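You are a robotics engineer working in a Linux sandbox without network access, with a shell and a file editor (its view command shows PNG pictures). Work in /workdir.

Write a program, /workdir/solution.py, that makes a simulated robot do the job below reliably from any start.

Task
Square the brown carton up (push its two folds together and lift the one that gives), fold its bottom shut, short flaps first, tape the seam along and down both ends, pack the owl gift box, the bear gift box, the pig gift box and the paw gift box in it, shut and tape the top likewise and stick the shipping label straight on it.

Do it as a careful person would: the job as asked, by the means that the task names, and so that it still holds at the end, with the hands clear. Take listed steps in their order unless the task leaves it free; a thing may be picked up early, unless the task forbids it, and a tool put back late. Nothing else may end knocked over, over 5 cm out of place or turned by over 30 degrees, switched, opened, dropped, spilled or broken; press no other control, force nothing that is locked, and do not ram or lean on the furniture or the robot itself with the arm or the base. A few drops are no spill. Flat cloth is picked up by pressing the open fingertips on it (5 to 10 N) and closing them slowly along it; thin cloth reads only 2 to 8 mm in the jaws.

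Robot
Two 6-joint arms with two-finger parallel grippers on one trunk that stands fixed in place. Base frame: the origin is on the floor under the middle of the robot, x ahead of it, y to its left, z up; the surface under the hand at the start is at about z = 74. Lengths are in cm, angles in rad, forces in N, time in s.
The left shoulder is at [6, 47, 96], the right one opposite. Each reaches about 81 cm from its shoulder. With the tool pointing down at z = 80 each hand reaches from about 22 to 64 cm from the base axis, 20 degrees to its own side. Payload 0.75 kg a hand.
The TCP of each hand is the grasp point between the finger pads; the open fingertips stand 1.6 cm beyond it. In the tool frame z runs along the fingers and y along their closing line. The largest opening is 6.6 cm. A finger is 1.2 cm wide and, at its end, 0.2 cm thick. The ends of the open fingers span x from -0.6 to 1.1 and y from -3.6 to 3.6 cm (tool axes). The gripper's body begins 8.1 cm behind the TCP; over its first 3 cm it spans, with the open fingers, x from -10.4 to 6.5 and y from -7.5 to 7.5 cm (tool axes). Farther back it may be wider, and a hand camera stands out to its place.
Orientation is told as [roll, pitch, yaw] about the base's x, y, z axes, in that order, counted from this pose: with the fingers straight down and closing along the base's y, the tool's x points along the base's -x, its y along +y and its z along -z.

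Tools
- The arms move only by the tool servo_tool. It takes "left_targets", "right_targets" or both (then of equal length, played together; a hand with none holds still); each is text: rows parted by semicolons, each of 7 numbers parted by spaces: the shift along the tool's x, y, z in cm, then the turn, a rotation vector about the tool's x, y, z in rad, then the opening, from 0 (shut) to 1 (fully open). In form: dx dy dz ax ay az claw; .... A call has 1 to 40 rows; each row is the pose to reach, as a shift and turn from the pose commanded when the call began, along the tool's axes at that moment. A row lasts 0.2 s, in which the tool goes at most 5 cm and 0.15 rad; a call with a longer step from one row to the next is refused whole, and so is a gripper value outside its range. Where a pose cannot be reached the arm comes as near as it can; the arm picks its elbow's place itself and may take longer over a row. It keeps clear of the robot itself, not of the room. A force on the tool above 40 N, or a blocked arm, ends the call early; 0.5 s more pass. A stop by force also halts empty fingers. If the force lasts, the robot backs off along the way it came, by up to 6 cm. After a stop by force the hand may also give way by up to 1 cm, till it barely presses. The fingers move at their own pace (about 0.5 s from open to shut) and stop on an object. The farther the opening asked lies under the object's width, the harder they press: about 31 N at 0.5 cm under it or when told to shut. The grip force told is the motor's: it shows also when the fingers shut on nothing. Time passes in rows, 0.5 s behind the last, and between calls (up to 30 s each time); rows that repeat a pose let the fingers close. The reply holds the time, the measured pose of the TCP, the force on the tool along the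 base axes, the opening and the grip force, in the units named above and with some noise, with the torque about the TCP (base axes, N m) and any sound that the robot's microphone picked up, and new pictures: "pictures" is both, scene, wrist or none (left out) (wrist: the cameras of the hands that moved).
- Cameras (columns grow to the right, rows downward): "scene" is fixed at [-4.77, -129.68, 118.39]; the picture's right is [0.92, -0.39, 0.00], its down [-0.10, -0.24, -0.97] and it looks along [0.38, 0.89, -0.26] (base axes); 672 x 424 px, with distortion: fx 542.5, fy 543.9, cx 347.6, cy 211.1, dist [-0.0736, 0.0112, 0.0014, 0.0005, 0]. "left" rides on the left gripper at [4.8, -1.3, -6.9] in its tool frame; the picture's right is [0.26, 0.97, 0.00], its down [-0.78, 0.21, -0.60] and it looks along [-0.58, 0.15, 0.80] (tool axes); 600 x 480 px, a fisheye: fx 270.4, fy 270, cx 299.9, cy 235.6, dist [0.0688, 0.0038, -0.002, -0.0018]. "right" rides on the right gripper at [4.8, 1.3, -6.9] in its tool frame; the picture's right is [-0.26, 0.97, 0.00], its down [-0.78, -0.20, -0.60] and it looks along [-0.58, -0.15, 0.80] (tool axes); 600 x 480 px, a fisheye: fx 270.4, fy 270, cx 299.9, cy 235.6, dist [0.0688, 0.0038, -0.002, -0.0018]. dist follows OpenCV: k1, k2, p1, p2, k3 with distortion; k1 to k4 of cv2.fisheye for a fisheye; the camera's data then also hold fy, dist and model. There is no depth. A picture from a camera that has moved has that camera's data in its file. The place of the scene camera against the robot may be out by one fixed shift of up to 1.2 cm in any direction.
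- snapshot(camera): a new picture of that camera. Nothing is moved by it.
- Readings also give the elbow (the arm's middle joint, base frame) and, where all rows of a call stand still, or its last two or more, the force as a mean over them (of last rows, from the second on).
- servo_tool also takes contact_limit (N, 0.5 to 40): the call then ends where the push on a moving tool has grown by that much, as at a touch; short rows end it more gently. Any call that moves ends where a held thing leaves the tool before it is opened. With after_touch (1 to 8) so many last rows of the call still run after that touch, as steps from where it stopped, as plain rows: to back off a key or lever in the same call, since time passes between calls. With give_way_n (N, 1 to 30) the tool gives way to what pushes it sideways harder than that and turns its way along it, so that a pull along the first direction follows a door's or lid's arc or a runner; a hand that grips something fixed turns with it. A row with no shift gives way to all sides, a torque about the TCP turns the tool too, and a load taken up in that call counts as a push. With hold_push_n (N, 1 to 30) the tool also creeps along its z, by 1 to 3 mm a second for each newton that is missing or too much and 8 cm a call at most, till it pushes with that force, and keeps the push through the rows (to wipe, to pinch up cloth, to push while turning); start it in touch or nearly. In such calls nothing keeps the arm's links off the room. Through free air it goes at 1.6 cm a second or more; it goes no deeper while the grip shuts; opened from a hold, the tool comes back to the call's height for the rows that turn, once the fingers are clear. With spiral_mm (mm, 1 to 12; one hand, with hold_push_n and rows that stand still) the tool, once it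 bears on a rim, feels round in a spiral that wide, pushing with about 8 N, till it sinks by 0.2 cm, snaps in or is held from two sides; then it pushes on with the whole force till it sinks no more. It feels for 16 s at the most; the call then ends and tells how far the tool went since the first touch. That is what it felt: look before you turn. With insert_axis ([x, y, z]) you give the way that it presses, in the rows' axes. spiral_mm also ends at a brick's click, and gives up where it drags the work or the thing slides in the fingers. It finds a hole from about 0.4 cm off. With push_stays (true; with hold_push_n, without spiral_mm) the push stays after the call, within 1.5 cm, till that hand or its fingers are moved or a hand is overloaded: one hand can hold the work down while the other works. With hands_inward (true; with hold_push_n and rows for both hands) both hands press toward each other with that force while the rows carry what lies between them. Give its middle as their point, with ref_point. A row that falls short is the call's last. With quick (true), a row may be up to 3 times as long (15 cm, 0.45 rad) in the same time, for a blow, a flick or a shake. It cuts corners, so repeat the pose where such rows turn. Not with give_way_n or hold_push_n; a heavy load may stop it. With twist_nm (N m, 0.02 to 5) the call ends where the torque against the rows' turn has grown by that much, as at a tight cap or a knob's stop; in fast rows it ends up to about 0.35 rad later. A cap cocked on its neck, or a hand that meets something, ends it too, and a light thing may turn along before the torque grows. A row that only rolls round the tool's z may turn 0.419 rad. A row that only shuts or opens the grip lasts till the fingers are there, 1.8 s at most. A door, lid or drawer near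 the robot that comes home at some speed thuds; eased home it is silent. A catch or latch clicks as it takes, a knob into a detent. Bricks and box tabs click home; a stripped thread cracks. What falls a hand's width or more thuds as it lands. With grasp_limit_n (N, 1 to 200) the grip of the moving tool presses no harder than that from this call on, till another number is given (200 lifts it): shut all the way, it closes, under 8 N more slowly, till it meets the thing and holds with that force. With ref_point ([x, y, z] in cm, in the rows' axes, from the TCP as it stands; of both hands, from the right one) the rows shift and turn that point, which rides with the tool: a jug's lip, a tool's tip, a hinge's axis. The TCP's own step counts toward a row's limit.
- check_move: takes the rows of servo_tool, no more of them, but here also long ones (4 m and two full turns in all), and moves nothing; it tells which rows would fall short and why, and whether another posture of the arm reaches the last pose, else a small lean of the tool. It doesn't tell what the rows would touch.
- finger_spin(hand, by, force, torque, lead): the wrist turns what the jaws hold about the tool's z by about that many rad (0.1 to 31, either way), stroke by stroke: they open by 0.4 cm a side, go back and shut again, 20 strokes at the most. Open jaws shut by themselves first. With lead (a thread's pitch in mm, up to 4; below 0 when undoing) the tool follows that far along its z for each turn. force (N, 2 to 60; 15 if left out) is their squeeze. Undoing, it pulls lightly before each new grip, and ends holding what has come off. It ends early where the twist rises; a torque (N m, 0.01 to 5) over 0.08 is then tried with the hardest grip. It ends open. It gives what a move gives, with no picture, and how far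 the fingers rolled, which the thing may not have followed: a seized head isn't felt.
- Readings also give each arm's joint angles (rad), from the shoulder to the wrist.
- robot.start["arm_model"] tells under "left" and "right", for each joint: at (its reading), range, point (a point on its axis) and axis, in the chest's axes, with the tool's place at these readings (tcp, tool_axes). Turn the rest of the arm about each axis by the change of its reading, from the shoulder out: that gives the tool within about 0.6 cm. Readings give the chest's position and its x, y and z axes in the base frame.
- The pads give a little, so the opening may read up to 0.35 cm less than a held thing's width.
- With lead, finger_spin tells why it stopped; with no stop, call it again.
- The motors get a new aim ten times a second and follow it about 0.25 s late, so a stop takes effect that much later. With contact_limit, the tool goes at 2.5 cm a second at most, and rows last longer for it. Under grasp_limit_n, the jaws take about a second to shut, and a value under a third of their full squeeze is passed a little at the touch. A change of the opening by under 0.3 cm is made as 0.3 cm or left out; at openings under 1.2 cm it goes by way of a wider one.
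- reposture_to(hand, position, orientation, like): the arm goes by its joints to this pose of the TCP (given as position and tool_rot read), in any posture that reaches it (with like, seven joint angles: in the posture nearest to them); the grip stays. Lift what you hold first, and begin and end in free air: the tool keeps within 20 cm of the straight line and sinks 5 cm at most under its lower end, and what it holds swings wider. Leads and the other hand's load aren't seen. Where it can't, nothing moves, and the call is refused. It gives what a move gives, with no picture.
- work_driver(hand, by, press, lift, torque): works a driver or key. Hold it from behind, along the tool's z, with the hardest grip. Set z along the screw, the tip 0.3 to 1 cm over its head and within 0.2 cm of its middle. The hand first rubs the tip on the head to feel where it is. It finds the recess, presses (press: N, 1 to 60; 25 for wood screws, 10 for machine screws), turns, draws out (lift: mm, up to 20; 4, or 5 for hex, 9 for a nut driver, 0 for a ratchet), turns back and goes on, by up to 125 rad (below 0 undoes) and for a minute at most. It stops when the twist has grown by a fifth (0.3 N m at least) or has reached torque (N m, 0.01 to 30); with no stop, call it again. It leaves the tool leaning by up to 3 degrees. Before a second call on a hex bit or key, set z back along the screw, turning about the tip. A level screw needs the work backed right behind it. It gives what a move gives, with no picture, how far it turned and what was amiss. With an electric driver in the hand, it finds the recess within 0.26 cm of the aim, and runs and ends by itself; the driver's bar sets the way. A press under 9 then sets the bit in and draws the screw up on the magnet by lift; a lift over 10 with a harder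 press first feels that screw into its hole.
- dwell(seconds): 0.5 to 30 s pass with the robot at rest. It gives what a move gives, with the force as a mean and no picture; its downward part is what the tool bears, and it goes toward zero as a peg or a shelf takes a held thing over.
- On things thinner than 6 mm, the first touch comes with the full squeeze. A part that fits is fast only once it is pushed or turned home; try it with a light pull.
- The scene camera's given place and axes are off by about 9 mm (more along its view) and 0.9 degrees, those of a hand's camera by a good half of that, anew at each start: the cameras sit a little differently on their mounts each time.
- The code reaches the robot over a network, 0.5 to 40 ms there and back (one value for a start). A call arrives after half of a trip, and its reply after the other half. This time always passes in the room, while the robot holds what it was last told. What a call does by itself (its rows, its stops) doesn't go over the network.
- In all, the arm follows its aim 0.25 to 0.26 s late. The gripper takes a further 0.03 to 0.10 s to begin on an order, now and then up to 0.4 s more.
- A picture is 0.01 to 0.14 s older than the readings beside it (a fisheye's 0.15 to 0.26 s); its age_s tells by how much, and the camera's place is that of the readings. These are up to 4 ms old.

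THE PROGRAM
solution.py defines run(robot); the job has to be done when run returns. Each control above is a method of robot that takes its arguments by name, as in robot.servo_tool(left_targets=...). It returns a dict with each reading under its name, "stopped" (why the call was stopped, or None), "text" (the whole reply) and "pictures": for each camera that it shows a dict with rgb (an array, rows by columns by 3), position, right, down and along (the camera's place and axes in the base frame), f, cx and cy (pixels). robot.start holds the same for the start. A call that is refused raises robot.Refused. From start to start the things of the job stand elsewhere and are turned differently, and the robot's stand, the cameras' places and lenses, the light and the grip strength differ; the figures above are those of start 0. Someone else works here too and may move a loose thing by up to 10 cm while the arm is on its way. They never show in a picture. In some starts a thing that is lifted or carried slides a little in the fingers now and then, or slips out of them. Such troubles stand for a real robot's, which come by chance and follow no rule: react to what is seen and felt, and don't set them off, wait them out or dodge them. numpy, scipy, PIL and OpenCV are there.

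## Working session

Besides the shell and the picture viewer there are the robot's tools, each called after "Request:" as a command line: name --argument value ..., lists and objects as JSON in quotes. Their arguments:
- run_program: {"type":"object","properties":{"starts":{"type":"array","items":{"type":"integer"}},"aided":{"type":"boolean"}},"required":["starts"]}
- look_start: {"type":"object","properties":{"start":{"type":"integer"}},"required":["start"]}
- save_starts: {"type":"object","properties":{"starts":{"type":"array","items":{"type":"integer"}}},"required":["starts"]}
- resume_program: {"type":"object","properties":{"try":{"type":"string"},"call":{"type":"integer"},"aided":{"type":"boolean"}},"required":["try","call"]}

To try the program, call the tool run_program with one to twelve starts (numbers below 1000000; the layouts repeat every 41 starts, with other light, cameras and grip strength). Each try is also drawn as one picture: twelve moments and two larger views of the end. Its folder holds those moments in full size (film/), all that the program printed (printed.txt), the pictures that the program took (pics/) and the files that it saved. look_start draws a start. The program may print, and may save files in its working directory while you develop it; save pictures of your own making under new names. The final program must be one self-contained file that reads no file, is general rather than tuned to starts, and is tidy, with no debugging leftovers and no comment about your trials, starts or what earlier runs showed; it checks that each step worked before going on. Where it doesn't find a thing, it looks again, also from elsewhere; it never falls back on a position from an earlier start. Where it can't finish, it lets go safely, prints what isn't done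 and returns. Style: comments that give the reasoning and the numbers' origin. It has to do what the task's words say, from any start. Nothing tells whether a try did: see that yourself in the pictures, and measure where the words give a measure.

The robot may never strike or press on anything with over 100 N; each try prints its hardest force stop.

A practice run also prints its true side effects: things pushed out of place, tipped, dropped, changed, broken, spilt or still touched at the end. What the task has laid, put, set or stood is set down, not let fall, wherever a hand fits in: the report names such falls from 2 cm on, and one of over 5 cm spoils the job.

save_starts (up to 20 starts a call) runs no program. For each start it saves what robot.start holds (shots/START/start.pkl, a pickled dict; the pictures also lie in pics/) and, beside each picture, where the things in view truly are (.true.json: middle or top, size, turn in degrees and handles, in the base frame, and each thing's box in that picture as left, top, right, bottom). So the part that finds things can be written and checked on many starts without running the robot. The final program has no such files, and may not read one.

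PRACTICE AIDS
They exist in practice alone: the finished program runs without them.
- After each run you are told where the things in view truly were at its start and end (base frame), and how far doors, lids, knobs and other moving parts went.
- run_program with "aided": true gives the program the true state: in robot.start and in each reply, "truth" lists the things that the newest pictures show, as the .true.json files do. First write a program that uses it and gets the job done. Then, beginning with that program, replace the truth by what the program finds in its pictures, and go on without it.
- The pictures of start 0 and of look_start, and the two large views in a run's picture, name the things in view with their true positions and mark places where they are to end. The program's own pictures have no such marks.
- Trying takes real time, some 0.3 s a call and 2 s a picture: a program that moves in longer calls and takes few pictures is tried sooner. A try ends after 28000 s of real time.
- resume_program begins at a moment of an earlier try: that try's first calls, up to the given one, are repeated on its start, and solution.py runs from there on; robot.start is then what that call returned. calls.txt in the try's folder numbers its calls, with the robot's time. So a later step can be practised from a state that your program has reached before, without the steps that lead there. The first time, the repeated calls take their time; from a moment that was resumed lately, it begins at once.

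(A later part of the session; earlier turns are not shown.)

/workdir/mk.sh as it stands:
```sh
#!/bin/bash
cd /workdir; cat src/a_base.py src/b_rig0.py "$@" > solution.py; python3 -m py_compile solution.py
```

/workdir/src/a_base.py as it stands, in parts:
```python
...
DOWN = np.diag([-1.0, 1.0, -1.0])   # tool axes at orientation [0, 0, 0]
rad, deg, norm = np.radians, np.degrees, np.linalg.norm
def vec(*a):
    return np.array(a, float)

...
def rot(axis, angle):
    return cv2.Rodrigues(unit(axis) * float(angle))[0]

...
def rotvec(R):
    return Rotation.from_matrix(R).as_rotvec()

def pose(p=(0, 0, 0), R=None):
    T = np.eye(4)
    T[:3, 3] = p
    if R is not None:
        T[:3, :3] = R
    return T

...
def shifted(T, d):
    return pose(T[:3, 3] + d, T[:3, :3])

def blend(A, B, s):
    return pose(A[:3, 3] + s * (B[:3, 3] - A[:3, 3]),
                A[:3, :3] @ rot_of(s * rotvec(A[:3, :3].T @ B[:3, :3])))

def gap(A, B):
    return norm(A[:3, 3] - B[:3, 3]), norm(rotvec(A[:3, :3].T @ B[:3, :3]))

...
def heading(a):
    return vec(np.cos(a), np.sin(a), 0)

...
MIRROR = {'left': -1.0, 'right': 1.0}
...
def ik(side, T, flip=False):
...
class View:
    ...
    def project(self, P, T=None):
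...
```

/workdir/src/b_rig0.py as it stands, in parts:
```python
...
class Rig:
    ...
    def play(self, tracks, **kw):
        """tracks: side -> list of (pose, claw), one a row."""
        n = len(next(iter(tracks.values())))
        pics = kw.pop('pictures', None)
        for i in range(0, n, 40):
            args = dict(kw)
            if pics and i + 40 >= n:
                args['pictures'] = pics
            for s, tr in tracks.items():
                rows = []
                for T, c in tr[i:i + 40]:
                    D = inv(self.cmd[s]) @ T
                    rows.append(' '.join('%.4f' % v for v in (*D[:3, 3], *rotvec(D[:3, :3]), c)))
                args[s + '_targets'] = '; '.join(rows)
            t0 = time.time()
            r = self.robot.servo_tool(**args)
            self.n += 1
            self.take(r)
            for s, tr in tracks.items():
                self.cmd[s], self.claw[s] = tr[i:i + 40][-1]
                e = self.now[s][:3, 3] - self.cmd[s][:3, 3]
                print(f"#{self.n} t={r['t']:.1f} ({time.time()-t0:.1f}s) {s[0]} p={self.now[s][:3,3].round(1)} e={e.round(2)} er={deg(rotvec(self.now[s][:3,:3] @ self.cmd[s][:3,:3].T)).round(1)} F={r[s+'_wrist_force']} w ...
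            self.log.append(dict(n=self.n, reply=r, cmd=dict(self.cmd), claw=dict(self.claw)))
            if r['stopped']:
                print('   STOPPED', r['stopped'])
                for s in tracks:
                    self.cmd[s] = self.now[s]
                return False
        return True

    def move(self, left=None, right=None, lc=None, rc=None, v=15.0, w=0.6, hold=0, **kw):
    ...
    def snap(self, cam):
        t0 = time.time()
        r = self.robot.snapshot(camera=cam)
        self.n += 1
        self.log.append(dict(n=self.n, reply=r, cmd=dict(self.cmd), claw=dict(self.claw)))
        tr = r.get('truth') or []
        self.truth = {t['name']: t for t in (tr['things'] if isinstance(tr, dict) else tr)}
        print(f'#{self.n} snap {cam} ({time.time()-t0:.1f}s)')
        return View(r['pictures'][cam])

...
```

```bash
cd /workdir; ls runs/003_start0 runs/003_start0/*/; cut -c1-330 runs/003_start0/printed.txt | grep -v '^left_\|^right_\|^chest' | head -50; cut -c1-200 runs/003_start0/calls.txt; python3 -c "
from PIL import Image
import glob
fs=sorted(glob.glob('runs/003_start0/pics/*right.png'))
W=Image.new('RGB',(1800,960))
for k,f in enumerate(fs[1:7]): W.paste(Image.open(f).rotate(180),(600*(k%3),480*(k//3)))
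W.save('tmp/a.png')"
```

```text
runs/003_start0:
calls.txt
film
film.png
log.pkl
pics
printed.txt
solution.py

runs/003_start0/film/:
00_0s.png
01_0s.png
02_7s.png
03_7s.png
04_16s.png
05_16s.png
06_26s.png
07_26s.png
08_28s.png
09_28s.png
10_28s.png
11_28s.png

runs/003_start0/pics/:
000_left.json
000_left.png
000_right.json
000_right.png
000_scene.json
000_scene.png
002_right.json
002_right.png
004_right.json
004_right.png
007_right.json
007_right.png
009_right.json
009_right.png
012_right.json
012_right.png
018_right.json
018_right.png
018_scene.json
018_scene.png
/workdir/runs/003_start0 ['.link', 'solution.py', 'printed.txt', 'pics']
['Refused', 'start']
-30 90 [-0.5182001   0.36324877  1.43758932 -0.          1.34075457  0.00539867]
#1 t=2.8 (1.7s) r p=[ 45.2 -69.4  94.9] e=[-0.35  0.18 -0.19] er=[0.6 0.2 0. ] F=[-2.3, 1.3, 0.1] w=6.61 g=0.0
#2 snap right (0.8s)
{'name': 'red tape gun', 'centre': [44.4, -66.1, 76.9], 'size': [30.7, 12.5, 5.8], 'yaw': 10.0, 'tilt': 0, 'foot_top_z': [74.0, 79.8], 'handles': [[35.5, -69.4, 76.9]]}
-30 90 [-0.5182001   0.46962846  1.58543379 -0.          1.08653039  0.00539867]
#3 t=3.9 (0.7s) r p=[ 45.5 -69.6  86.6] e=[ 0.03 -0.03  0.46] er=[ 0.2 -0.4 -0.1] F=[0.0, -0.5, 1.8] w=6.61 g=0.1
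#4 snap right (0.7s)
{'name': 'red tape gun', 'centre': [44.4, -66.1, 76.9], 'size': [30.7, 12.5, 5.8], 'yaw': 10.0, 'tilt': 0, 'foot_top_z': [74.0, 79.8], 'handles': [[35.5, -69.4, 76.9]]}
-90 55 [-0.11373633  0.16239567  2.04329035 -0.74255253  1.00244776  1.89106756]
#5 t=6.5 (1.5s) r p=[ 41.  -62.3  90. ] e=[ 0.3   0.11 -0.48] er=[0.8 0.2 0.1] F=[2.4, -0.3, -1.4] w=6.61 g=0.1
#6 snap right (0.9s)
{'name': 'red tape gun', 'centre': [44.4, -66.1, 76.9], 'size': [30.7, 12.5, 5.8], 'yaw': 10.0, 'tilt': 0, 'foot_top_z': [74.0, 79.8], 'handles': [[35.5, -69.4, 76.9]]}
20 50 [-0.9212453   0.13934151  2.13717276  0.92814358  0.87414479 -1.89498678]
#7 t=10.6 (2.2s) r p=[ 37.9 -68.3  90. ] e=[-0.08  0.54 -0.08] er=[ 1.  -0.2 -0.4] F=[-2.6, 2.4, -0.6] w=6.61 g=0.0
#8 snap right (0.7s)
{'name': 'red tape gun', 'centre': [44.4, -66.1, 76.9], 'size': [30.7, 12.5, 5.8], 'yaw': 10.0, 'tilt': 0, 'foot_top_z': [74.0, 79.8], 'handles': [[35.5, -69.4, 76.9]]}
-140 55 [-0.15848723  0.51923609  1.41225829 -0.44921609  1.63325057  2.35437954]
#9 t=16.1 (3.1s) r p=[ 44.8 -61.8  92. ] e=[-0.01  0.17 -0.09] er=[ 0.6 -0.   0.6] F=[-3.7, 0.4, 0.0] w=6.61 g=0.1
#10 snap right (1.0s)
{'name': 'red tape gun', 'centre': [44.4, -66.1, 76.9], 'size': [30.7, 12.5, 5.8], 'yaw': 10.0, 'tilt': 0, 'foot_top_z': [74.0, 79.8], 'handles': [[35.5, -69.4, 76.9]]}
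dict_keys(['stopped', 'text', 'taken', 'truth', 'pictures'])
taken
t: 16.1
right joints allow a turn about the tool's z of: [0.698, -5.411]
{'stopped': None, 'text': 'right hand would fall short: row 2 (row 2: joint 5 at its end (1 is at the shoulder); short by 75.5 cm and 0.0 rad; no clear posture reaches the last pose from here)', 'right hand would fall short': 'row 2 (row 2: joint 5 at its end (1 is at the shoulder); short by 75.5 cm and 0.0 rad; no clear posture
#11 t=20.9 (2.7s) r p=[ 40.5 -55.9  85.4] e=[0.48 0.13 0.36] er=[ 0.  -0.8  0.2] F=[-0.1, -0.2, 1.5] w=0.0 g=24.8
#12 t=25.8 (2.9s) r p=[ 40.5 -56.   75.6] e=[0.5  0.01 3.59] er=[ 0.1 -0.8 -0.1] F=[-1.4, 0.1, 6.5] w=0.0 g=24.2
   STOPPED stopped in row 5 (right hand): the force on the tool changed by as much as was asked; the commanded pose now lies on the row's line, as far along as the tool got
t: 25.8
right joints allow a turn about the tool's z of: [3.316, -2.793]
stopped in row 5 (right hand): the force on the tool changed by as much as was asked; the commanded pose now lies on the row's line, as far along as the tool got
#13 t=26.9 (1.0s) r p=[ 40.5 -56.   75.6] e=[0. 0. 0.] er=[0. 0. 0.] F=[-1.3, 0.7, 7.0] w=0.0 g=24.3
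#14 t=28.2 (1.8s) r p=[ 39.5 -55.8  84.4] e=[-0.51  0.22 -0.65] er=[ 0.5  1.1 -0. ] F=[0.1, 0.6, -1.3] w=0.0 g=24.1
1 2.8 s servo_tool
2 2.8 s snapshot
3 3.9 s servo_tool
4 4.0 s snapshot
5 6.5 s servo_tool
6 6.5 s snapshot
7 10.6 s servo_tool
8 10.6 s snapshot
9 16.1 s servo_tool
10 16.1 s snapshot
11 16.1 s check_move
12 20.9 s servo_tool
13 25.8 s servo_tool
14 26.9 s servo_tool
15 28.2 s servo_tool
```

View /workdir/tmp/a.png

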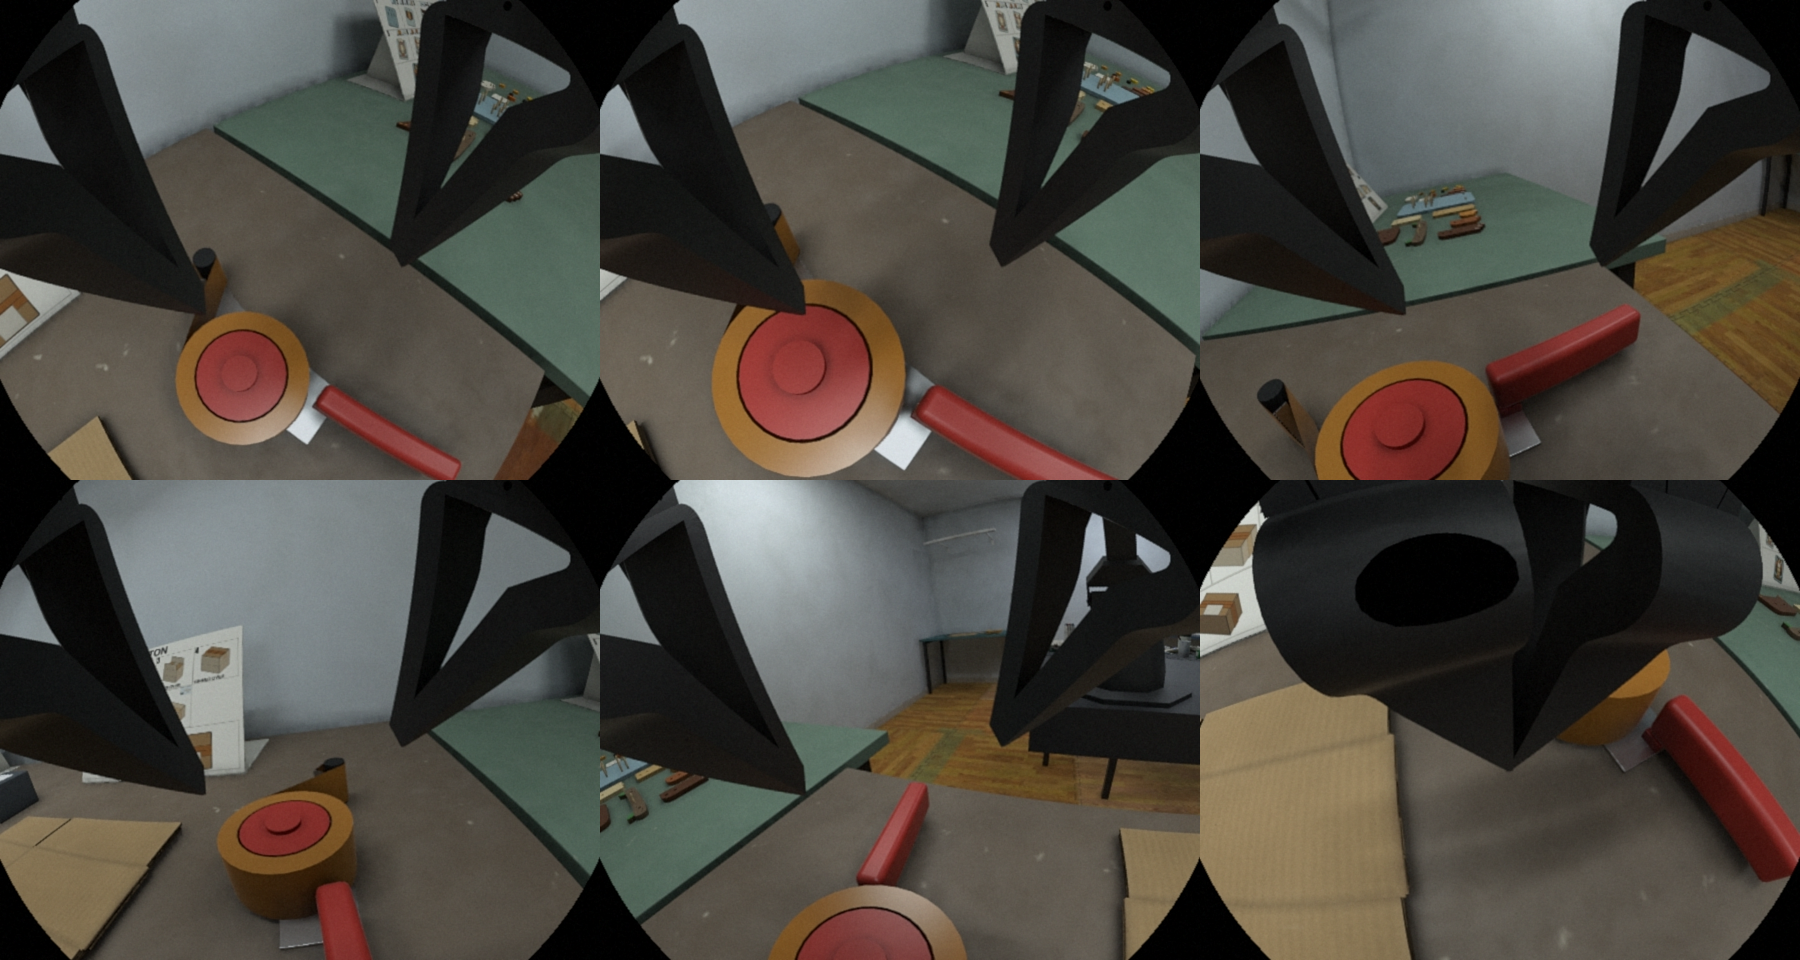

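```bash
cd /workdir; cat > dev.py <<'E'
import pickle, glob, json, sys, os
exec(open('/workdir/src/a_base.py').read())
from PIL import Image
np.set_printoptions(suppress=True, linewidth=200, precision=2)
def last(k=1):
    return sorted(glob.glob('/workdir/runs/*'), key=lambda p:int(os.path.basename(p).split('_')[0]))[-k]
def rdir(n):
    return last() if n is None else glob.glob('/workdir/runs/%03d_*' % int(n))[0]
def load(f):
    d = json.load(open(f[:-4] + '.json')); d['rgb'] = np.array(Image.open(f).convert('RGB'))
    return View(d)
def pics(n=None, cam=''):
    return sorted(glob.glob(rdir(n) + f'/pics/*{cam}.png'), key=lambda p:int(os.path.basename(p).split('_')[0]))
def log(n=None):
    return pickle.load(open(rdir(n) + '/log.pkl', 'rb'))
def sheet(ims, out='/workdir/tmp/a.png', cols=3, w=600, names=None):
    o = []
    for k, im in enumerate(ims):
        name = names[k] if names else ''
        if isinstance(im, str):
            name = name or os.path.basename(im)[:-4]
            f = im; im = np.array(Image.open(im).convert('RGB'))
            if f.endswith('left.png') or f.endswith('right.png'): im = im[::-1, ::-1]
        im = cv2.resize(np.ascontiguousarray(im), (w, int(im.shape[0] * w / im.shape[1])), interpolation=cv2.INTER_AREA if w < im.shape[1] else cv2.INTER_CUBIC)
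        cv2.putText(im, name, (4, 14), 0, 0.5, (255, 255, 0), 1, cv2.LINE_AA)
        o.append(im)
    rows = [o[i:i + cols] for i in range(0, len(o), cols)]
    hs = [max(i.shape[0] for i in r) for r in rows]
    W = np.zeros((sum(hs), w * min(cols, len(o)), 3), np.uint8); y = 0
    for r, h in zip(rows, hs):
        for k, im in enumerate(r): W[y:y + im.shape[0], k * w:(k + 1) * w] = im
        y += h
    Image.fromarray(W).save(out)
def top(v, z, x0, x1, y0, y1, s=10, grid=5):
    xs = x1 - (np.arange(int((x1 - x0) * s)) + .5) / s; ys = y1 - (np.arange(int((y1 - y0) * s)) + .5) / s
    P = np.stack([*np.meshgrid(xs, ys, indexing='ij'), np.full((len(xs), len(ys)), z)], -1)
    uv = v.project(P).astype(np.float32)
    im = cv2.remap(v.rgb, uv[..., 0], uv[..., 1], cv2.INTER_CUBIC)
    if grid:
        for x in range(int(np.ceil(x0 / grid)) * grid, int(x1) + 1, grid):
            cv2.putText(im, str(x), (0, int((x1 - x) * s)), 0, .4, (255, 255, 0), 1)
            for y in range(int(np.ceil(y0 / grid)) * grid, int(y1) + 1, grid):
                cv2.drawMarker(im, (int((y1 - y) * s), int((x1 - x) * s)), (0, 255, 0), 0, 5)
                cv2.putText(im, str(y), (int((y1 - y) * s), im.shape[0] - 3), 0, .4, (255, 255, 0), 1)
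    return im
if __name__ == '__main__':
    a = sys.argv[1:]
    cam = a[0] if a else ''
    if cam == 'all': cam = ''
    fs = [f for f in pics(None, cam) if not os.path.basename(f).startswith('000')]
    if len(a) > 3: fs = eval('fs[%s]' % a[3])
    sheet(fs, cols=int(a[1]) if len(a) > 1 else 3, w=int(a[2]) if len(a) > 2 else 500)
E
cat >> src/b_rig0.py <<'E'

def mount(side):
    s = MIRROR[side]
    u, _, vt = np.linalg.svd(np.array([[-0.26 * s, 0.97, 0], [-0.78, -0.205 * s, -0.60], [-0.58, -0.15 * s, 0.80]]).T)
    return pose([4.8, 1.3 * s, -6.9], u @ vt)

def aim(side, c, az, el, d, off=20):
    """camera d from c, seeing it along azimuth az, el below level; c lies `off` degrees from the tool's z."""
    look = heading(rad(az)) * np.cos(rad(el)) - Z * np.sin(rad(el))
    R = rot(Z, rad(az)) @ rot(Y, rad(el + off - 90)) @ DOWN
    return pose(np.array(c) - d * look - R @ mount(side)[:3, 3], R)

def tool(tip, az=0, lean=0, roll=0, ext=1.6):
    """fingertips at tip, pointing `lean` degrees from straight down toward azimuth az; roll about the fingers (ccw from above)."""
    R = rot(Z, rad(az)) @ rot(Y, -rad(lean)) @ rot(Z, rad(roll)) @ DOWN
    return pose(np.array(tip, float) - ext * R[:, 2], R)

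def state(g):
    t = g.truth
    s = ' '.join(f"{''.join(w[0] for w in k.split()[2:])}={t[k]['now']:.0f}" for k in sorted(t, key=lambda k: k.split()[:1:-1]) if 'now' in t[k])
    c = t.get('brown carton'); i = t.get('brown carton inside')
    print('   TRUTH', s, c and (c['centre'], c['yaw'], c['tilt']), i and (i['top'], i['yaw']))
E
python3 -c "
from dev import *
v=load(pics(3,'right')[1]); a=top(v,79.5,25,65,-80,-50,16)
v=load(pics(3,'right')[3]); b=top(v,79.5,25,65,-80,-50,16)
v=load(pics(3,'scene')[0]); c=top(v,79.5,25,65,-80,-50,16)
sheet([a,b,c],w=480)"
cat > exp/e2.py <<'E'
def main(g):
    c = vec(57, -66, 78)
    for az, el, d in [(-30, 85, 15), (-70, 55, 16), (-120, 55, 16), (-170, 60, 16), (50, 55, 16)]:
        T = aim('right', c, az, el, d, 12)
        print(az, el, ik('right', T))
        if az == 50: g.move(right=aim('right', c, -60, 60, 20, 12))
        g.move(right=T)
        g.snap('right')
    g.move(right=aim('right', [70, -38, 86], 10, 25, 22, 15))
    g.snap('right')
    # squaring
    g.move(left=tool([41.5, -10, 84], -60, 35, -30), right=tool([41.5, -53, 82], 90, 30, 0), lc=0.5, rc=0.5)
    g.move(left=tool([41.5, -10.5, 74.1], -60, 35, -30), right=tool([41.5, -52, 74.0], 90, 30, 0), v=5, pictures='both')
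    state(g)
    g.move(left=tool([41.5, -12, 74.1], -60, 35, -30), right=tool([41.5, -49.5, 74.0], 90, 30, 0), v=2, pictures='both')
    state(g)
E
./mk.sh exp/e2.py
```

```text
(no output)
```

View /workdir/tmp/a.png

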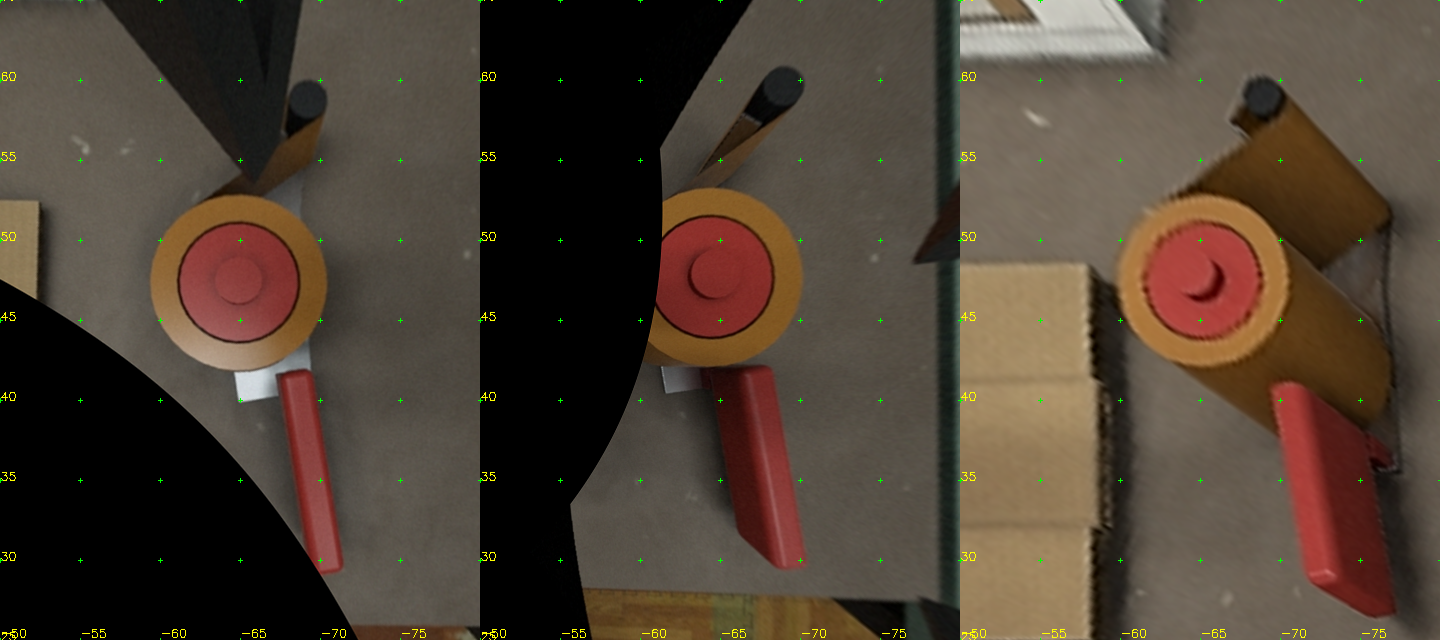

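```bash
cd /workdir; sed -i 's/c = vec(57, -66, 78)/c = vec(58, -68, 78)/' exp/e2.py; cat >> src/b_rig0.py <<'E'

_out = open('out.txt', 'w')
_print = print
def print(*a):
    _print(*a, file=_out, flush=True)
E
./mk.sh exp/e2.py
```

```text
(no output)
```

Request:
run_program --starts '[0]' --aided true

```text
start 0: the program ran to its end; ended at 28 s after 16 calls; force stops 0; side effects: none; picture: runs/004_start0/film.png
truly, at the start (base frame, cm): owl gift box middle [43.1, 8.4, 76.1], turned -102.0 degrees; brown carton inside top [37.0, -23.0, 82.3], turned -90.0 degrees; bear gift box middle [34.1, 15.7, 75.6], turned -117.0 degrees; pig gift box middle [29.8, 4.2, 75.7], turned 160.0 degrees; paw gift box middle [34.9, -8.5, 75.4], turned 88.0 degrees; shipping label middle [53.5, 1.5, 81.5], turned -90.0 degrees; brown carton back wall middle [41.5, -39.0, 75.1], turned to 178.0 degrees (shut 90.0, open 0.0); brown carton right wall middle [41.5, -42.0, 74.5], turned to 2.0 degrees (shut 90.0, open 0.0); brown carton back bottom flap middle [32.4, -39.0, 75.1], turned to 0.0 degrees (shut 90.0, open 0.0); brown carton back top flap middle [50.6, -39.0, 75.1], turned to 0.0 degrees (shut 90.0, open 0.0); brown carton right bottom flap middle [32.8, -42.0, 74.5], turned to -0.0 degrees (shut 90.0, open 0.0); brown carton right top flap middle [50.2, -42.0, 74.5], turned to -0.0 degrees (shut 90.0, open 0.0); brown carton front bottom flap middle [32.4, -23.0, 74.2], turned to 0.0 degrees (shut 90.0, open 0.0); brown carton left wall middle [41.5, -20.0, 74.8], turned to 2.0 degrees (shut 90.0, open 0.0); brown carton front top flap middle [50.6, -23.0, 74.2], turned to 0.0 degrees (shut 90.0, open 0.0); brown carton left bottom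 flap middle [32.8, -20.0, 74.8], turned to 0.0 degrees (shut 90.0, open 0.0)
truly, at the end (base frame, cm): brown carton middle [41.5, -23.0, 74.2], turned -90.0 degrees; owl gift box middle [43.1, 8.4, 76.1], turned -102.0 degrees; brown carton inside top [37.0, -23.0, 82.3], turned -90.0 degrees; bear gift box middle [34.1, 15.7, 75.6], turned -117.0 degrees; pig gift box middle [29.8, 4.2, 75.7], turned 160.0 degrees; paw gift box middle [34.9, -8.5, 75.4], turned 88.0 degrees; shipping label middle [53.5, 1.5, 81.5], turned -90.0 degrees; brown carton left wall middle [41.5, -20.0, 74.8], turned to 2.0 degrees (shut 90.0, open 0.0); brown carton right wall middle [41.5, -42.0, 74.5], turned to 2.0 degrees (shut 90.0, open 0.0); brown carton left top flap middle [50.2, -20.0, 74.8], turned to 0.0 degrees (shut 90.0, open 0.0); brown carton right bottom flap middle [32.8, -42.0, 74.5], turned to -0.0 degrees (shut 90.0, open 0.0); brown carton left bottom flap middle [32.8, -20.0, 74.8], turned to 0.0 degrees (shut 90.0, open 0.0); red tape gun middle [44.4, -66.1, 76.9], turned 10.0 degrees; brown carton back wall middle [41.5, -39.0, 75.1], turned to 178.0 degrees (shut 90.0, open 0.0); brown carton front top flap middle [50.6, -23.0, 74.2], turned to 0.0 degrees (shut 90.0, open 0.0); brown carton back bottom flap middle [32.4, -39.0, 75.1], turned to 0.0 degrees (shut 90.0, open 0.0)
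truly, parts that move: brown carton back wall turns from 90 (shut) to 0 (open) degrees: 178 at the start, 178 to 178 on the way, 178 at the end; brown carton right wall turns from 90 (shut) to 0 (open) degrees: 2 at the start, 2 to 2 on the way, 2 at the end; brown carton back bottom flap turns from 90 (shut) to 0 (open) degrees: 0 at the start, 0 to 0 on the way, 0 at the end; brown carton back top flap turns from 90 (shut) to 0 (open) degrees: 0 at the start, 0 to 0 on the way, 0 at the end; brown carton right bottom flap turns from 90 (shut) to 0 (open) degrees: -0 at the start, -0 to -0 on the way, -0 at the end; brown carton right top flap turns from 90 (shut) to 0 (open) degrees: -0 at the start, -0 to -0 on the way, -0 at the end; brown carton front bottom flap turns from 90 (shut) to 0 (open) degrees: 0 at the start, 0 to 0 on the way, 0 at the end; brown carton left wall turns from 90 (shut) to 0 (open) degrees: 2 at the start, 2 to 2 on the way, 2 at the end
```

```bash
cd /workdir; cat > o.sh <<'E'
#!/bin/bash
cd /workdir; cat $(ls -dt runs/* | head -1)/out.txt
E
chmod +x o.sh; ./o.sh | grep -v snap; python3 dev.py all 3 600 '0:9'
```

```text
-30 85 None
#1 t=3.4 (2.0s) r p=[ 59.  -69.2  86.3] e=[-0.64  1.27  0.82] er=[ 0.1 -0.7  1.6] F=[-1.6, 0.5, 1.1] w=6.61 g=0.0
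-70 55 [-0.25137939  0.5909377   1.41171699 -0.40909379  0.94494918  1.17990256]
#3 t=5.7 (1.3s) r p=[ 55.1 -65.   86.2] e=[-0.99  1.56 -0.45] er=[1.1 0.7 1.4] F=[3.7, -1.1, 0.0] w=6.61 g=0.1
-120 55 [-0.20847835  0.91217892  0.81265063 -0.38070766  1.54923224  1.9197796 ]
#5 t=7.8 (1.5s) r p=[ 56.8 -64.2  87.1] e=[-1.09  1.34  0.51] er=[ 0.2 -0.   1.5] F=[-5.7, 0.9, -0.6] w=6.61 g=0.1
-170 60 None
#7 t=9.8 (1.1s) r p=[ 57.8 -64.8  87.3] e=[-1.26  1.74  0.49] er=[-0.3  0.4 11.1] F=[-3.2, 0.9, 0.0] w=6.61 g=0.0
50 55 [-0.5622009   0.81812792  0.99213446  0.41373498  1.29764523 -1.54118914]
#9 t=13.6 (2.1s) r p=[ 53.8 -64.7  89.9] e=[-1.37  1.09 -0.35] er=[-0.   1.4 10.3] F=[3.8, -1.3, -0.3] w=6.61 g=0.1
#10 t=17.5 (2.4s) r p=[ 56.9 -68.7  87.1] e=[-0.73  1.71  0.47] er=[ 0.   0.6 10.5] F=[-4.0, 1.9, 0.5] w=6.61 g=0.1
#12 t=20.3 (1.5s) r p=[ 53.  -40.   94.5] e=[-5.88  1.25 -0.07] er=[-0.8  1.  11.2] F=[2.5, -0.2, -1.4] w=6.61 g=0.0
#14 t=23.7 (1.8s) l p=[41.  -9.  85.7] e=[-0.07  0.26  0.36] er=[0.3 0.2 0. ] F=[-2.0, 3.4, 0.8] w=3.29 g=0.0
#14 t=23.7 (1.8s) r p=[ 38.1 -55.3  84. ] e=[-3.43 -1.52  0.66] er=[-0.3  0.1 10.4] F=[-1.5, 0.8, 0.4] w=3.29 g=0.1
#15 t=26.2 (3.2s) l p=[41.3 -9.6 76.2] e=[0.25 0.14 0.75] er=[-0.   0.1  0.1] F=[-5.0, 8.7, 7.6] w=3.33 g=0.2
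#15 t=26.2 (3.2s) r p=[ 38.2 -54.8  76.3] e=[-3.29 -2.03  0.92] er=[-0.8 -0.3 10.7] F=[-0.8, -0.7, 0.8] w=3.29 g=0.1
   TRUTH bbf=0 lbf=0 rbf=-0 ftf=0 ltf=0 bw=178 lw=2 rw=2 ([41.5, -23.0, 74.2], -90.0, 0) ([37.0, -23.0, 82.3], -90.0)
#16 t=28.2 (3.0s) l p=[ 41.9 -10.8  76.2] e=[0.89 0.39 0.77] er=[-0.3 -0.2  0.5] F=[-3.7, 8.0, 6.8] w=3.29 g=0.1
#16 t=28.2 (3.0s) r p=[ 37.8 -53.2  76. ] e=[-3.74 -2.95  0.6 ] er=[-0.9 -0.4 10. ] F=[2.0, -6.7, 4.2] w=3.33 g=0.4
   TRUTH bbf=0 lbf=0 rbf=-0 ftf=0 ltf=0 bw=178 lw=2 rw=2 ([41.5, -23.0, 74.2], -90.0, 0) ([37.0, -23.0, 82.3], -90.0)
```

View /workdir/tmp/a.png

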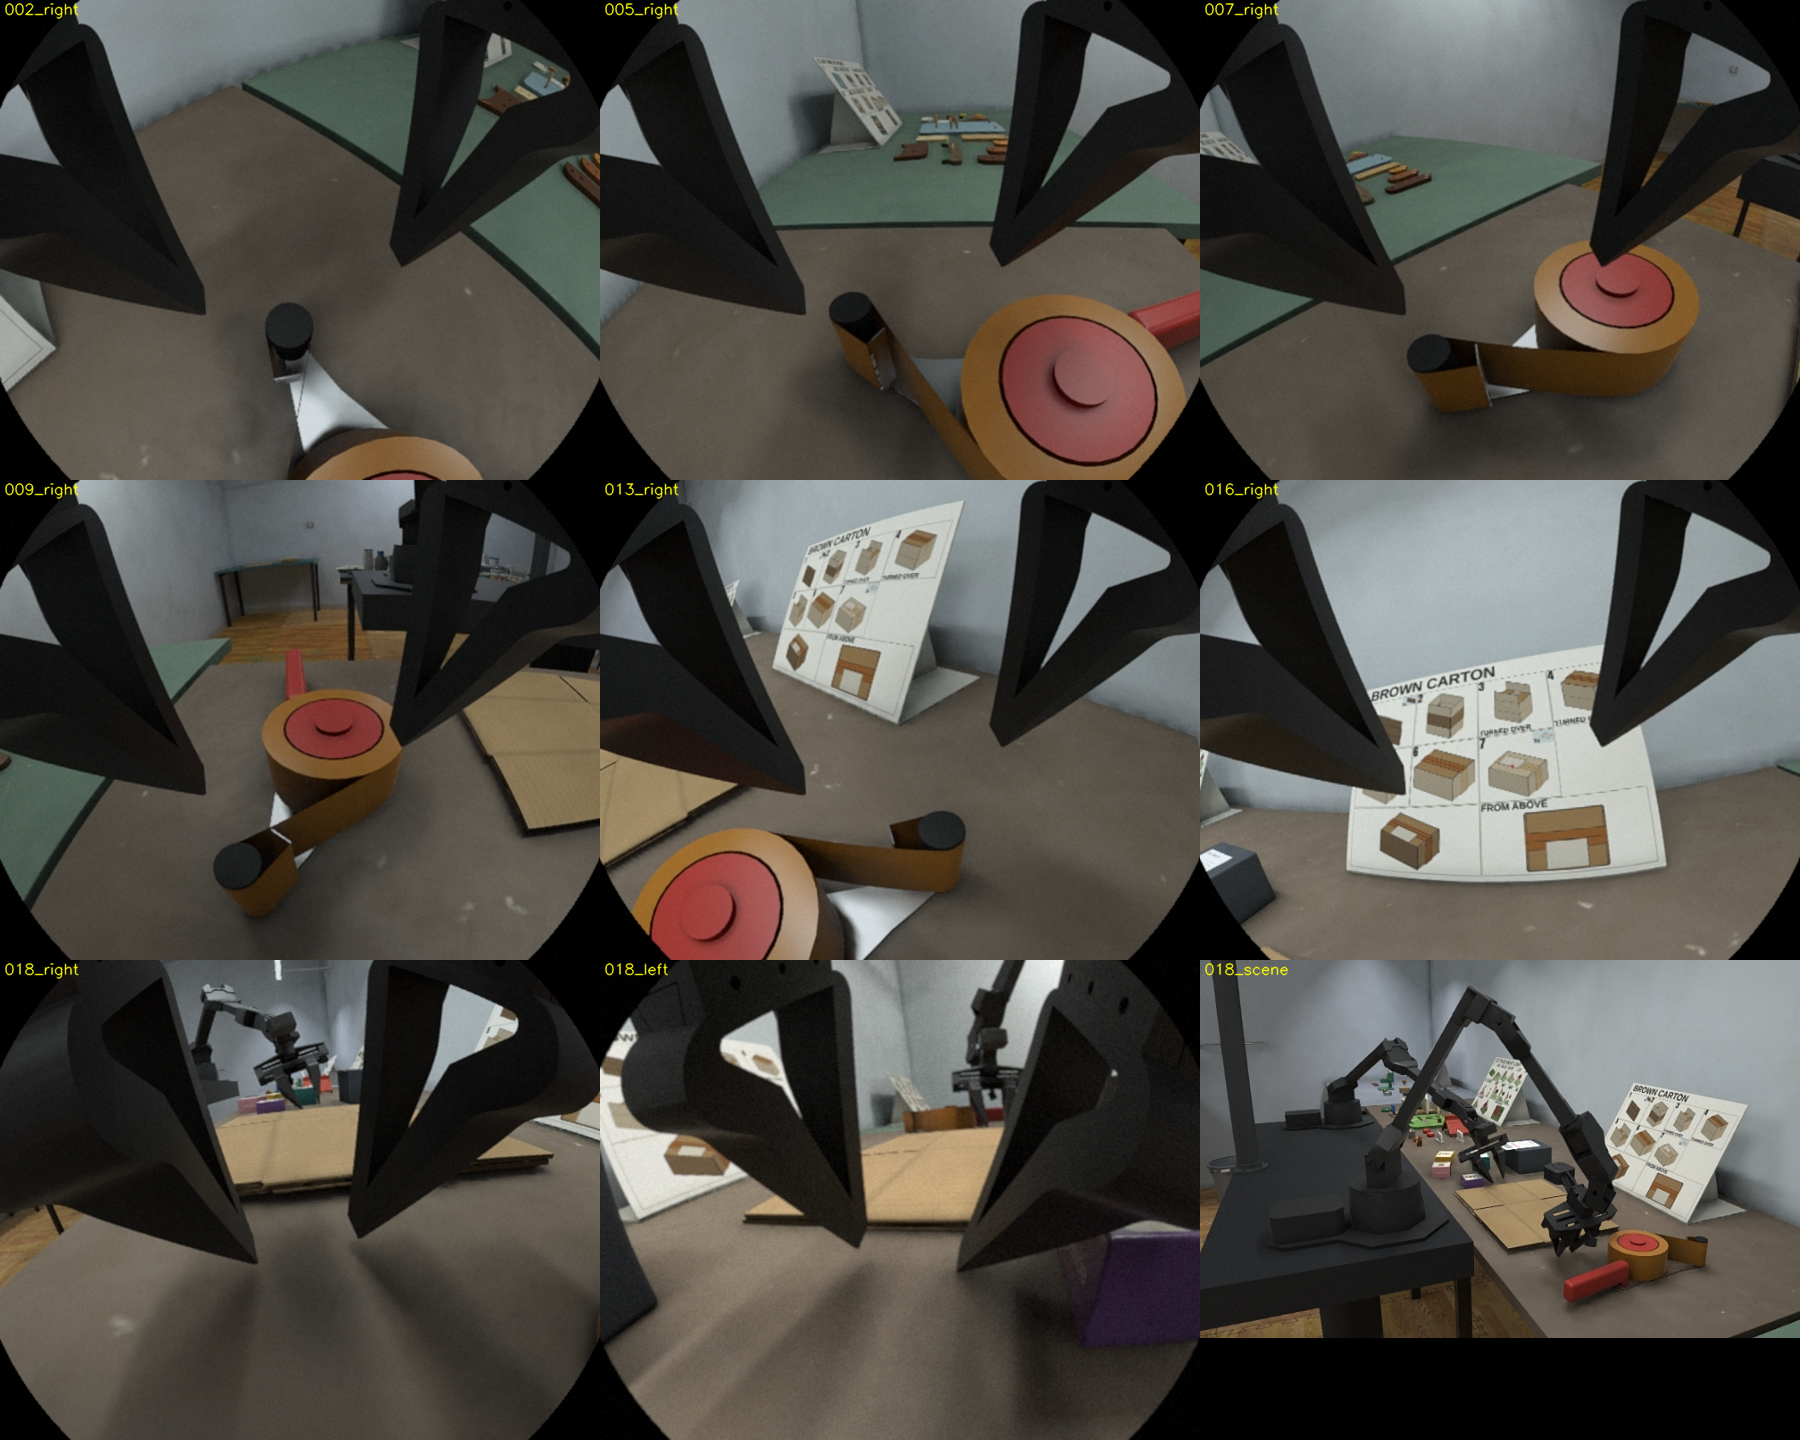

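```bash
cd /workdir; python3 -c "
from dev import *
L=log(4)
for i in (0,6,11,14):
    r=L[i]['reply']; print(i,[ (k,v) for k,v in r.items() if not (k.startswith('left_') or k.startswith('right_') or k in('text','truth','pictures','chest axes','chest position'))]); print(r['text'].split('chest axes')[1][60:])
v=load(pics(4,'right')[1]); a=top(v,79.5,50,63,-75,-62,50,1)
v=load(pics(4,'right')[3]); b=top(v,79.5,38,63,-78,-53,26,5)
v=load(pics(4,'right')[4]); c=top(v,79.5,28,63,-83,-48,20,5)
sheet([a,b,c],w=600)"
```

```text
0 [('stopped', None), ('t', 3.4), ('right hand out of reach, approached as far as the arm can', 'row 14 (row 14: joint 2 at its end (1 is at the shoulder); short by 1.8 cm and 0.017 rad)'), ("right joints allow a turn about the tool's z of", [2.967, -3.142])]

6 [('stopped', None), ('t', 9.8), ('right hand out of reach, approached as far as the arm can', 'row 7 (row 7: joint 2 at its end (1 is at the shoulder); short by 0.3 cm and 0.052 rad)'), ("right joints allow a turn about the tool's z of", [0.524, -5.411])]

11 [('stopped', None), ('t', 20.3), ("right joints allow a turn about the tool's z of", [4.363, -1.745])]

14 [('stopped', None), ('t', 26.2), ("left joints allow a turn about the tool's z of", [2.443, -3.665]), ("right joints allow a turn about the tool's z of", [5.585, -0.349])]
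, 1.0]]
```

View /workdir/tmp/a.png

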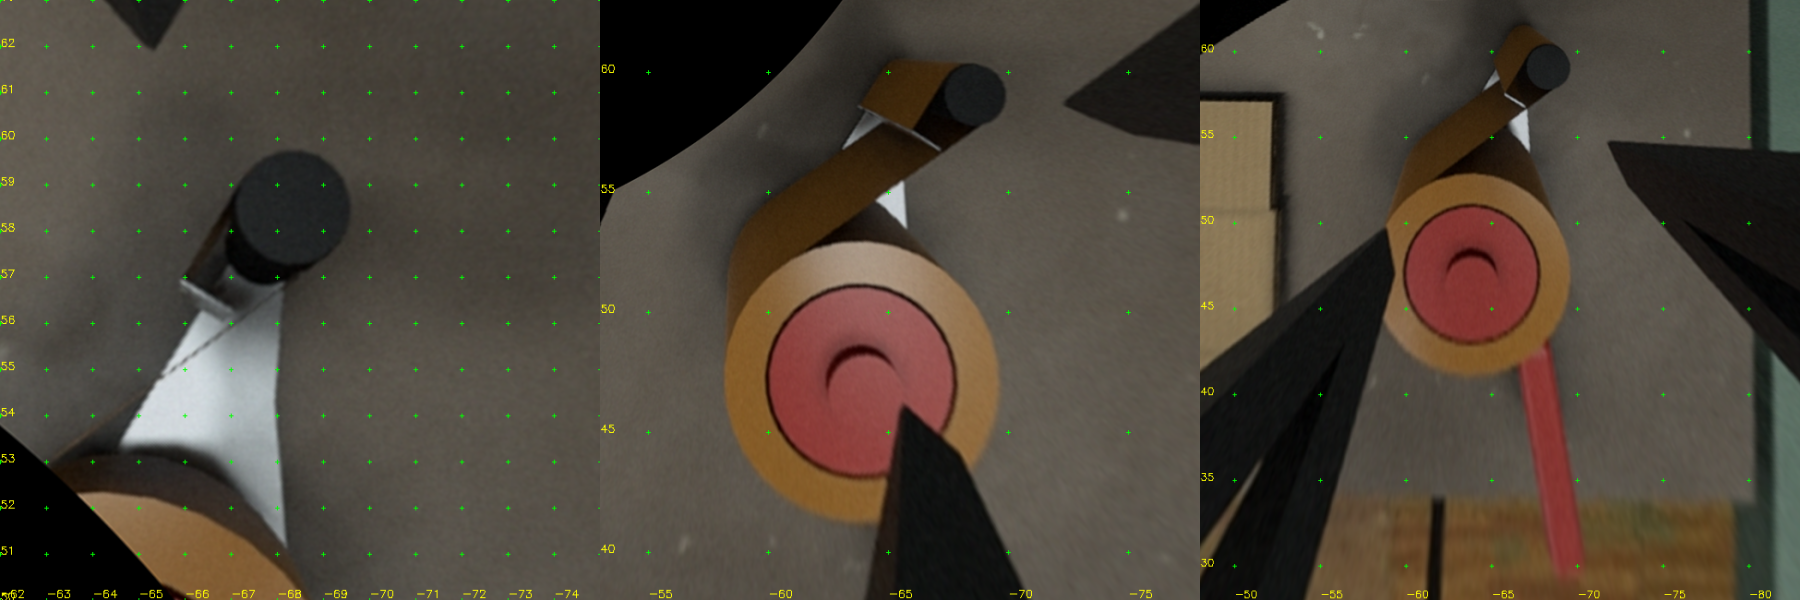

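```bash
cd /workdir; python3 - <<'E'
s=open('src/b_rig0.py').read()
s=s.replace("""            r = self.robot.servo_tool(**args)
""","""            before = dict(self.cmd)
            r = self.robot.servo_tool(**args)
""")
s=s.replace("""                for s in tracks:
                    self.cmd[s] = self.now[s]
                return False
""","""                import re
                m = re.search(r'row (\\d+)', r['stopped'])
                for s, tr in tracks.items():
                    if m and "on the row's line" in r['stopped']:
                        P = [before[s]] + [t[0] for t in tr[i:i + 40]]
                        A, B = P[int(m[1]) - 1], P[int(m[1])]
                        d = B[:3, 3] - A[:3, 3]
                        f = np.dot(self.now[s][:3, 3] - A[:3, 3], d) / max(d @ d, 1e-6)
                        print('   along', s, f)
                        self.cmd[s] = blend(A, B, np.clip(f, 0, 1))
                    else:
                        self.cmd[s] = self.now[s]
                return False
            for s in tracks:
                for k in r:
                    if k.startswith(s + ' hand '):
                        print('   NOTE', k, r[k])
                        self.cmd[s] = self.now[s]
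            for k in r:
                if not (k.startswith('left') or k.startswith('right') or k in ('text', 'truth', 'pictures', 'chest axes', 'chest position', 't', 'stopped')):
                    print('   NOTE', k, r[k])
""")
s=s.replace("""                print(f"#{self.n} t={r['t']:.1f} ({time.time()-t0:.1f}s) {s[0]} p={self.now[s][:3,3].round(1)} e={e.round(2)} er={deg(rotvec(self.now[s][:3,:3] @ self.cmd[s][:3,:3].T)).round(1)} F={r[s+'_wrist_force']} w={r[s+'_width']} g={r[s+'_finger_force']}")""",
"""                f = lambda a, n=1: ' '.join('%.*f' % (n, x) for x in a)
                print(f"#{self.n} t={r['t']:.0f} {s[0]} p={f(self.now[s][:3,3])} e={f(e)} er={deg(gap(self.now[s], self.cmd[s])[1]):.0f} F={f(r[s+'_wrist_force'],0)} w={r[s+'_width']}")""")
s=s.replace("        print(f'#{self.n} snap {cam} ({time.time()-t0:.1f}s)')\n","")
open('src/b_rig0.py','w').write(s)
E
cat > exp/e3.py <<'E'
def main(g):
    def R(th):
        lean = np.interp(th, [0, 30, 90, 130], [30, 15, -15, -25])
        F = vec(41.5, -34 - 16.3 * np.cos(rad(th)), 74.3 + 16.3 * np.sin(rad(th)))
        T = tool(F, 90, lean, 0, 0)
        return T @ pose([0.7, 0, -np.interp(th, [2, 20], [1.2, -0.5])])
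    g.move(left=tool([41.5, -10, 84], -75, 40, -15), right=tool([41.5, -53, 82], 90, 30, 0), lc=0.5, rc=0.5)
    g.move(left=tool([41.5, -10.5, 74.6], -75, 40, -15), right=shifted(R(2), [0, -1.5, 0]), v=5)
    g.move(left=tool([41.5, -11.8, 74.4], -75, 40, -15), right=R(2), v=2, pictures='scene')
    for a, b in [(2, 20), (20, 50), (50, 90)]:
        g.move(right=[R(t) for t in np.linspace(a, b, 8)[1:]], v=5, pictures='scene')
        state(g)
    g.move(right=shifted(R(90), [0, -8, 0]), v=5, pictures='scene'); state(g)
    g.move(right=g.cmd['right'], hold=20, pictures='scene'); state(g)
E
./mk.sh exp/e3.py
```

```text
(no output)
```

Request:
run_program --starts '[0]' --aided true

```text
start 0: the program ran to its end; ended at 23 s after 8 calls; force stops 0; side effects: none; picture: runs/005_start0/film.png
truly, at the start (base frame, cm): owl gift box middle [43.1, 8.4, 76.1], turned -102.0 degrees; brown carton inside top [37.0, -23.0, 82.3], turned -90.0 degrees; bear gift box middle [34.1, 15.7, 75.6], turned -117.0 degrees; pig gift box middle [29.8, 4.2, 75.7], turned 160.0 degrees; paw gift box middle [34.9, -8.5, 75.4], turned 88.0 degrees; shipping label middle [53.5, 1.5, 81.5], turned -90.0 degrees; brown carton back wall middle [41.5, -39.0, 75.1], turned to 178.0 degrees (shut 90.0, open 0.0); brown carton right wall middle [41.5, -42.0, 74.5], turned to 2.0 degrees (shut 90.0, open 0.0); brown carton back bottom flap middle [32.4, -39.0, 75.1], turned to 0.0 degrees (shut 90.0, open 0.0); brown carton back top flap middle [50.6, -39.0, 75.1], turned to 0.0 degrees (shut 90.0, open 0.0); brown carton right bottom flap middle [32.8, -42.0, 74.5], turned to -0.0 degrees (shut 90.0, open 0.0); brown carton right top flap middle [50.2, -42.0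, 74.5], turned to -0.0 degrees (shut 90.0, open 0.0); brown carton front bottom flap middle [32.4, -23.0, 74.2], turned to 0.0 degrees (shut 90.0, open 0.0); brown carton left wall middle [41.5, -20.0, 74.8], turned to 2.0 degrees (shut 90.0, open 0.0); brown carton front top flap middle [50.6, -23.0, 74.2], turned to 0.0 degrees (shut 90.0, open 0.0); brown carton left bottom flap middle [32.8, -20.0, 74.8], turned to 0.0 degrees (shut 90.0, open 0.0)
truly, at the end (base frame, cm): owl gift box middle [43.1, 8.4, 76.1], turned -102.0 degrees; brown carton inside top [37.0, -23.0, 82.3], turned -90.0 degrees; bear gift box middle [34.1, 15.7, 75.6], turned -117.0 degrees; pig gift box middle [29.8, 4.2, 75.7], turned 160.0 degrees; paw gift box middle [34.9, -8.5, 75.4], turned 88.0 degrees; shipping label middle [53.5, 1.5, 81.5], turned -90.0 degrees; brown carton left wall middle [41.5, -20.0, 74.8], turned to 2.0 degrees (shut 90.0, open 0.0); brown carton left top flap middle [50.2, -20.0, 74.8], turned to 0.0 degrees (shut 90.0, open 0.0); brown carton left bottom flap middle [32.8, -20.0, 74.8], turned to 0.0 degrees (shut 90.0, open 0.0); brown carton back wall middle [41.5, -39.0, 75.1], turned to 178.0 degrees (shut 90.0, open 0.0); brown carton front top flap middle [50.6, -23.0, 74.2], turned to 0.0 degrees (shut 90.0, open 0.0); brown carton right wall middle [41.5, -42.0, 74.5], turned to 2.0 degrees (shut 90.0, open 0.0); brown carton front bottom flap middle [32.4, -23.0, 74.2], turned to 0.0 degrees (shut 90.0, open 0.0); brown carton back top flap middle [50.6, -39.0, 75.1], turned to 0.0 degrees (shut 90.0, open 0.0); brown carton right top flap middle [50.2, -42.0, 74.5], turned to -0.0 degrees (shut 90.0, open 0.0); brown carton back bottom flap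 middle [32.4, -39.0, 75.1], turned to 0.0 degrees (shut 90.0, open 0.0)
truly, parts that move: brown carton back wall turns from 90 (shut) to 0 (open) degrees: 178 at the start, 178 to 178 on the way, 178 at the end; brown carton right wall turns from 90 (shut) to 0 (open) degrees: 2 at the start, 2 to 2 on the way, 2 at the end; brown carton back bottom flap turns from 90 (shut) to 0 (open) degrees: 0 at the start, 0 to 0 on the way, 0 at the end; brown carton back top flap turns from 90 (shut) to 0 (open) degrees: 0 at the start, 0 to 0 on the way, 0 at the end; brown carton right bottom flap turns from 90 (shut) to 0 (open) degrees: -0 at the start, -0 to -0 on the way, -0 at the end; brown carton right top flap turns from 90 (shut) to 0 (open) degrees: -0 at the start, -0 to -0 on the way, -0 at the end; brown carton front bottom flap turns from 90 (shut) to 0 (open) degrees: 0 at the start, 0 to 0 on the way, 0 at the end; brown carton left wall turns from 90 (shut) to 0 (open) degrees: 2 at the start, 2 to 2 on the way, 2 at the end
```

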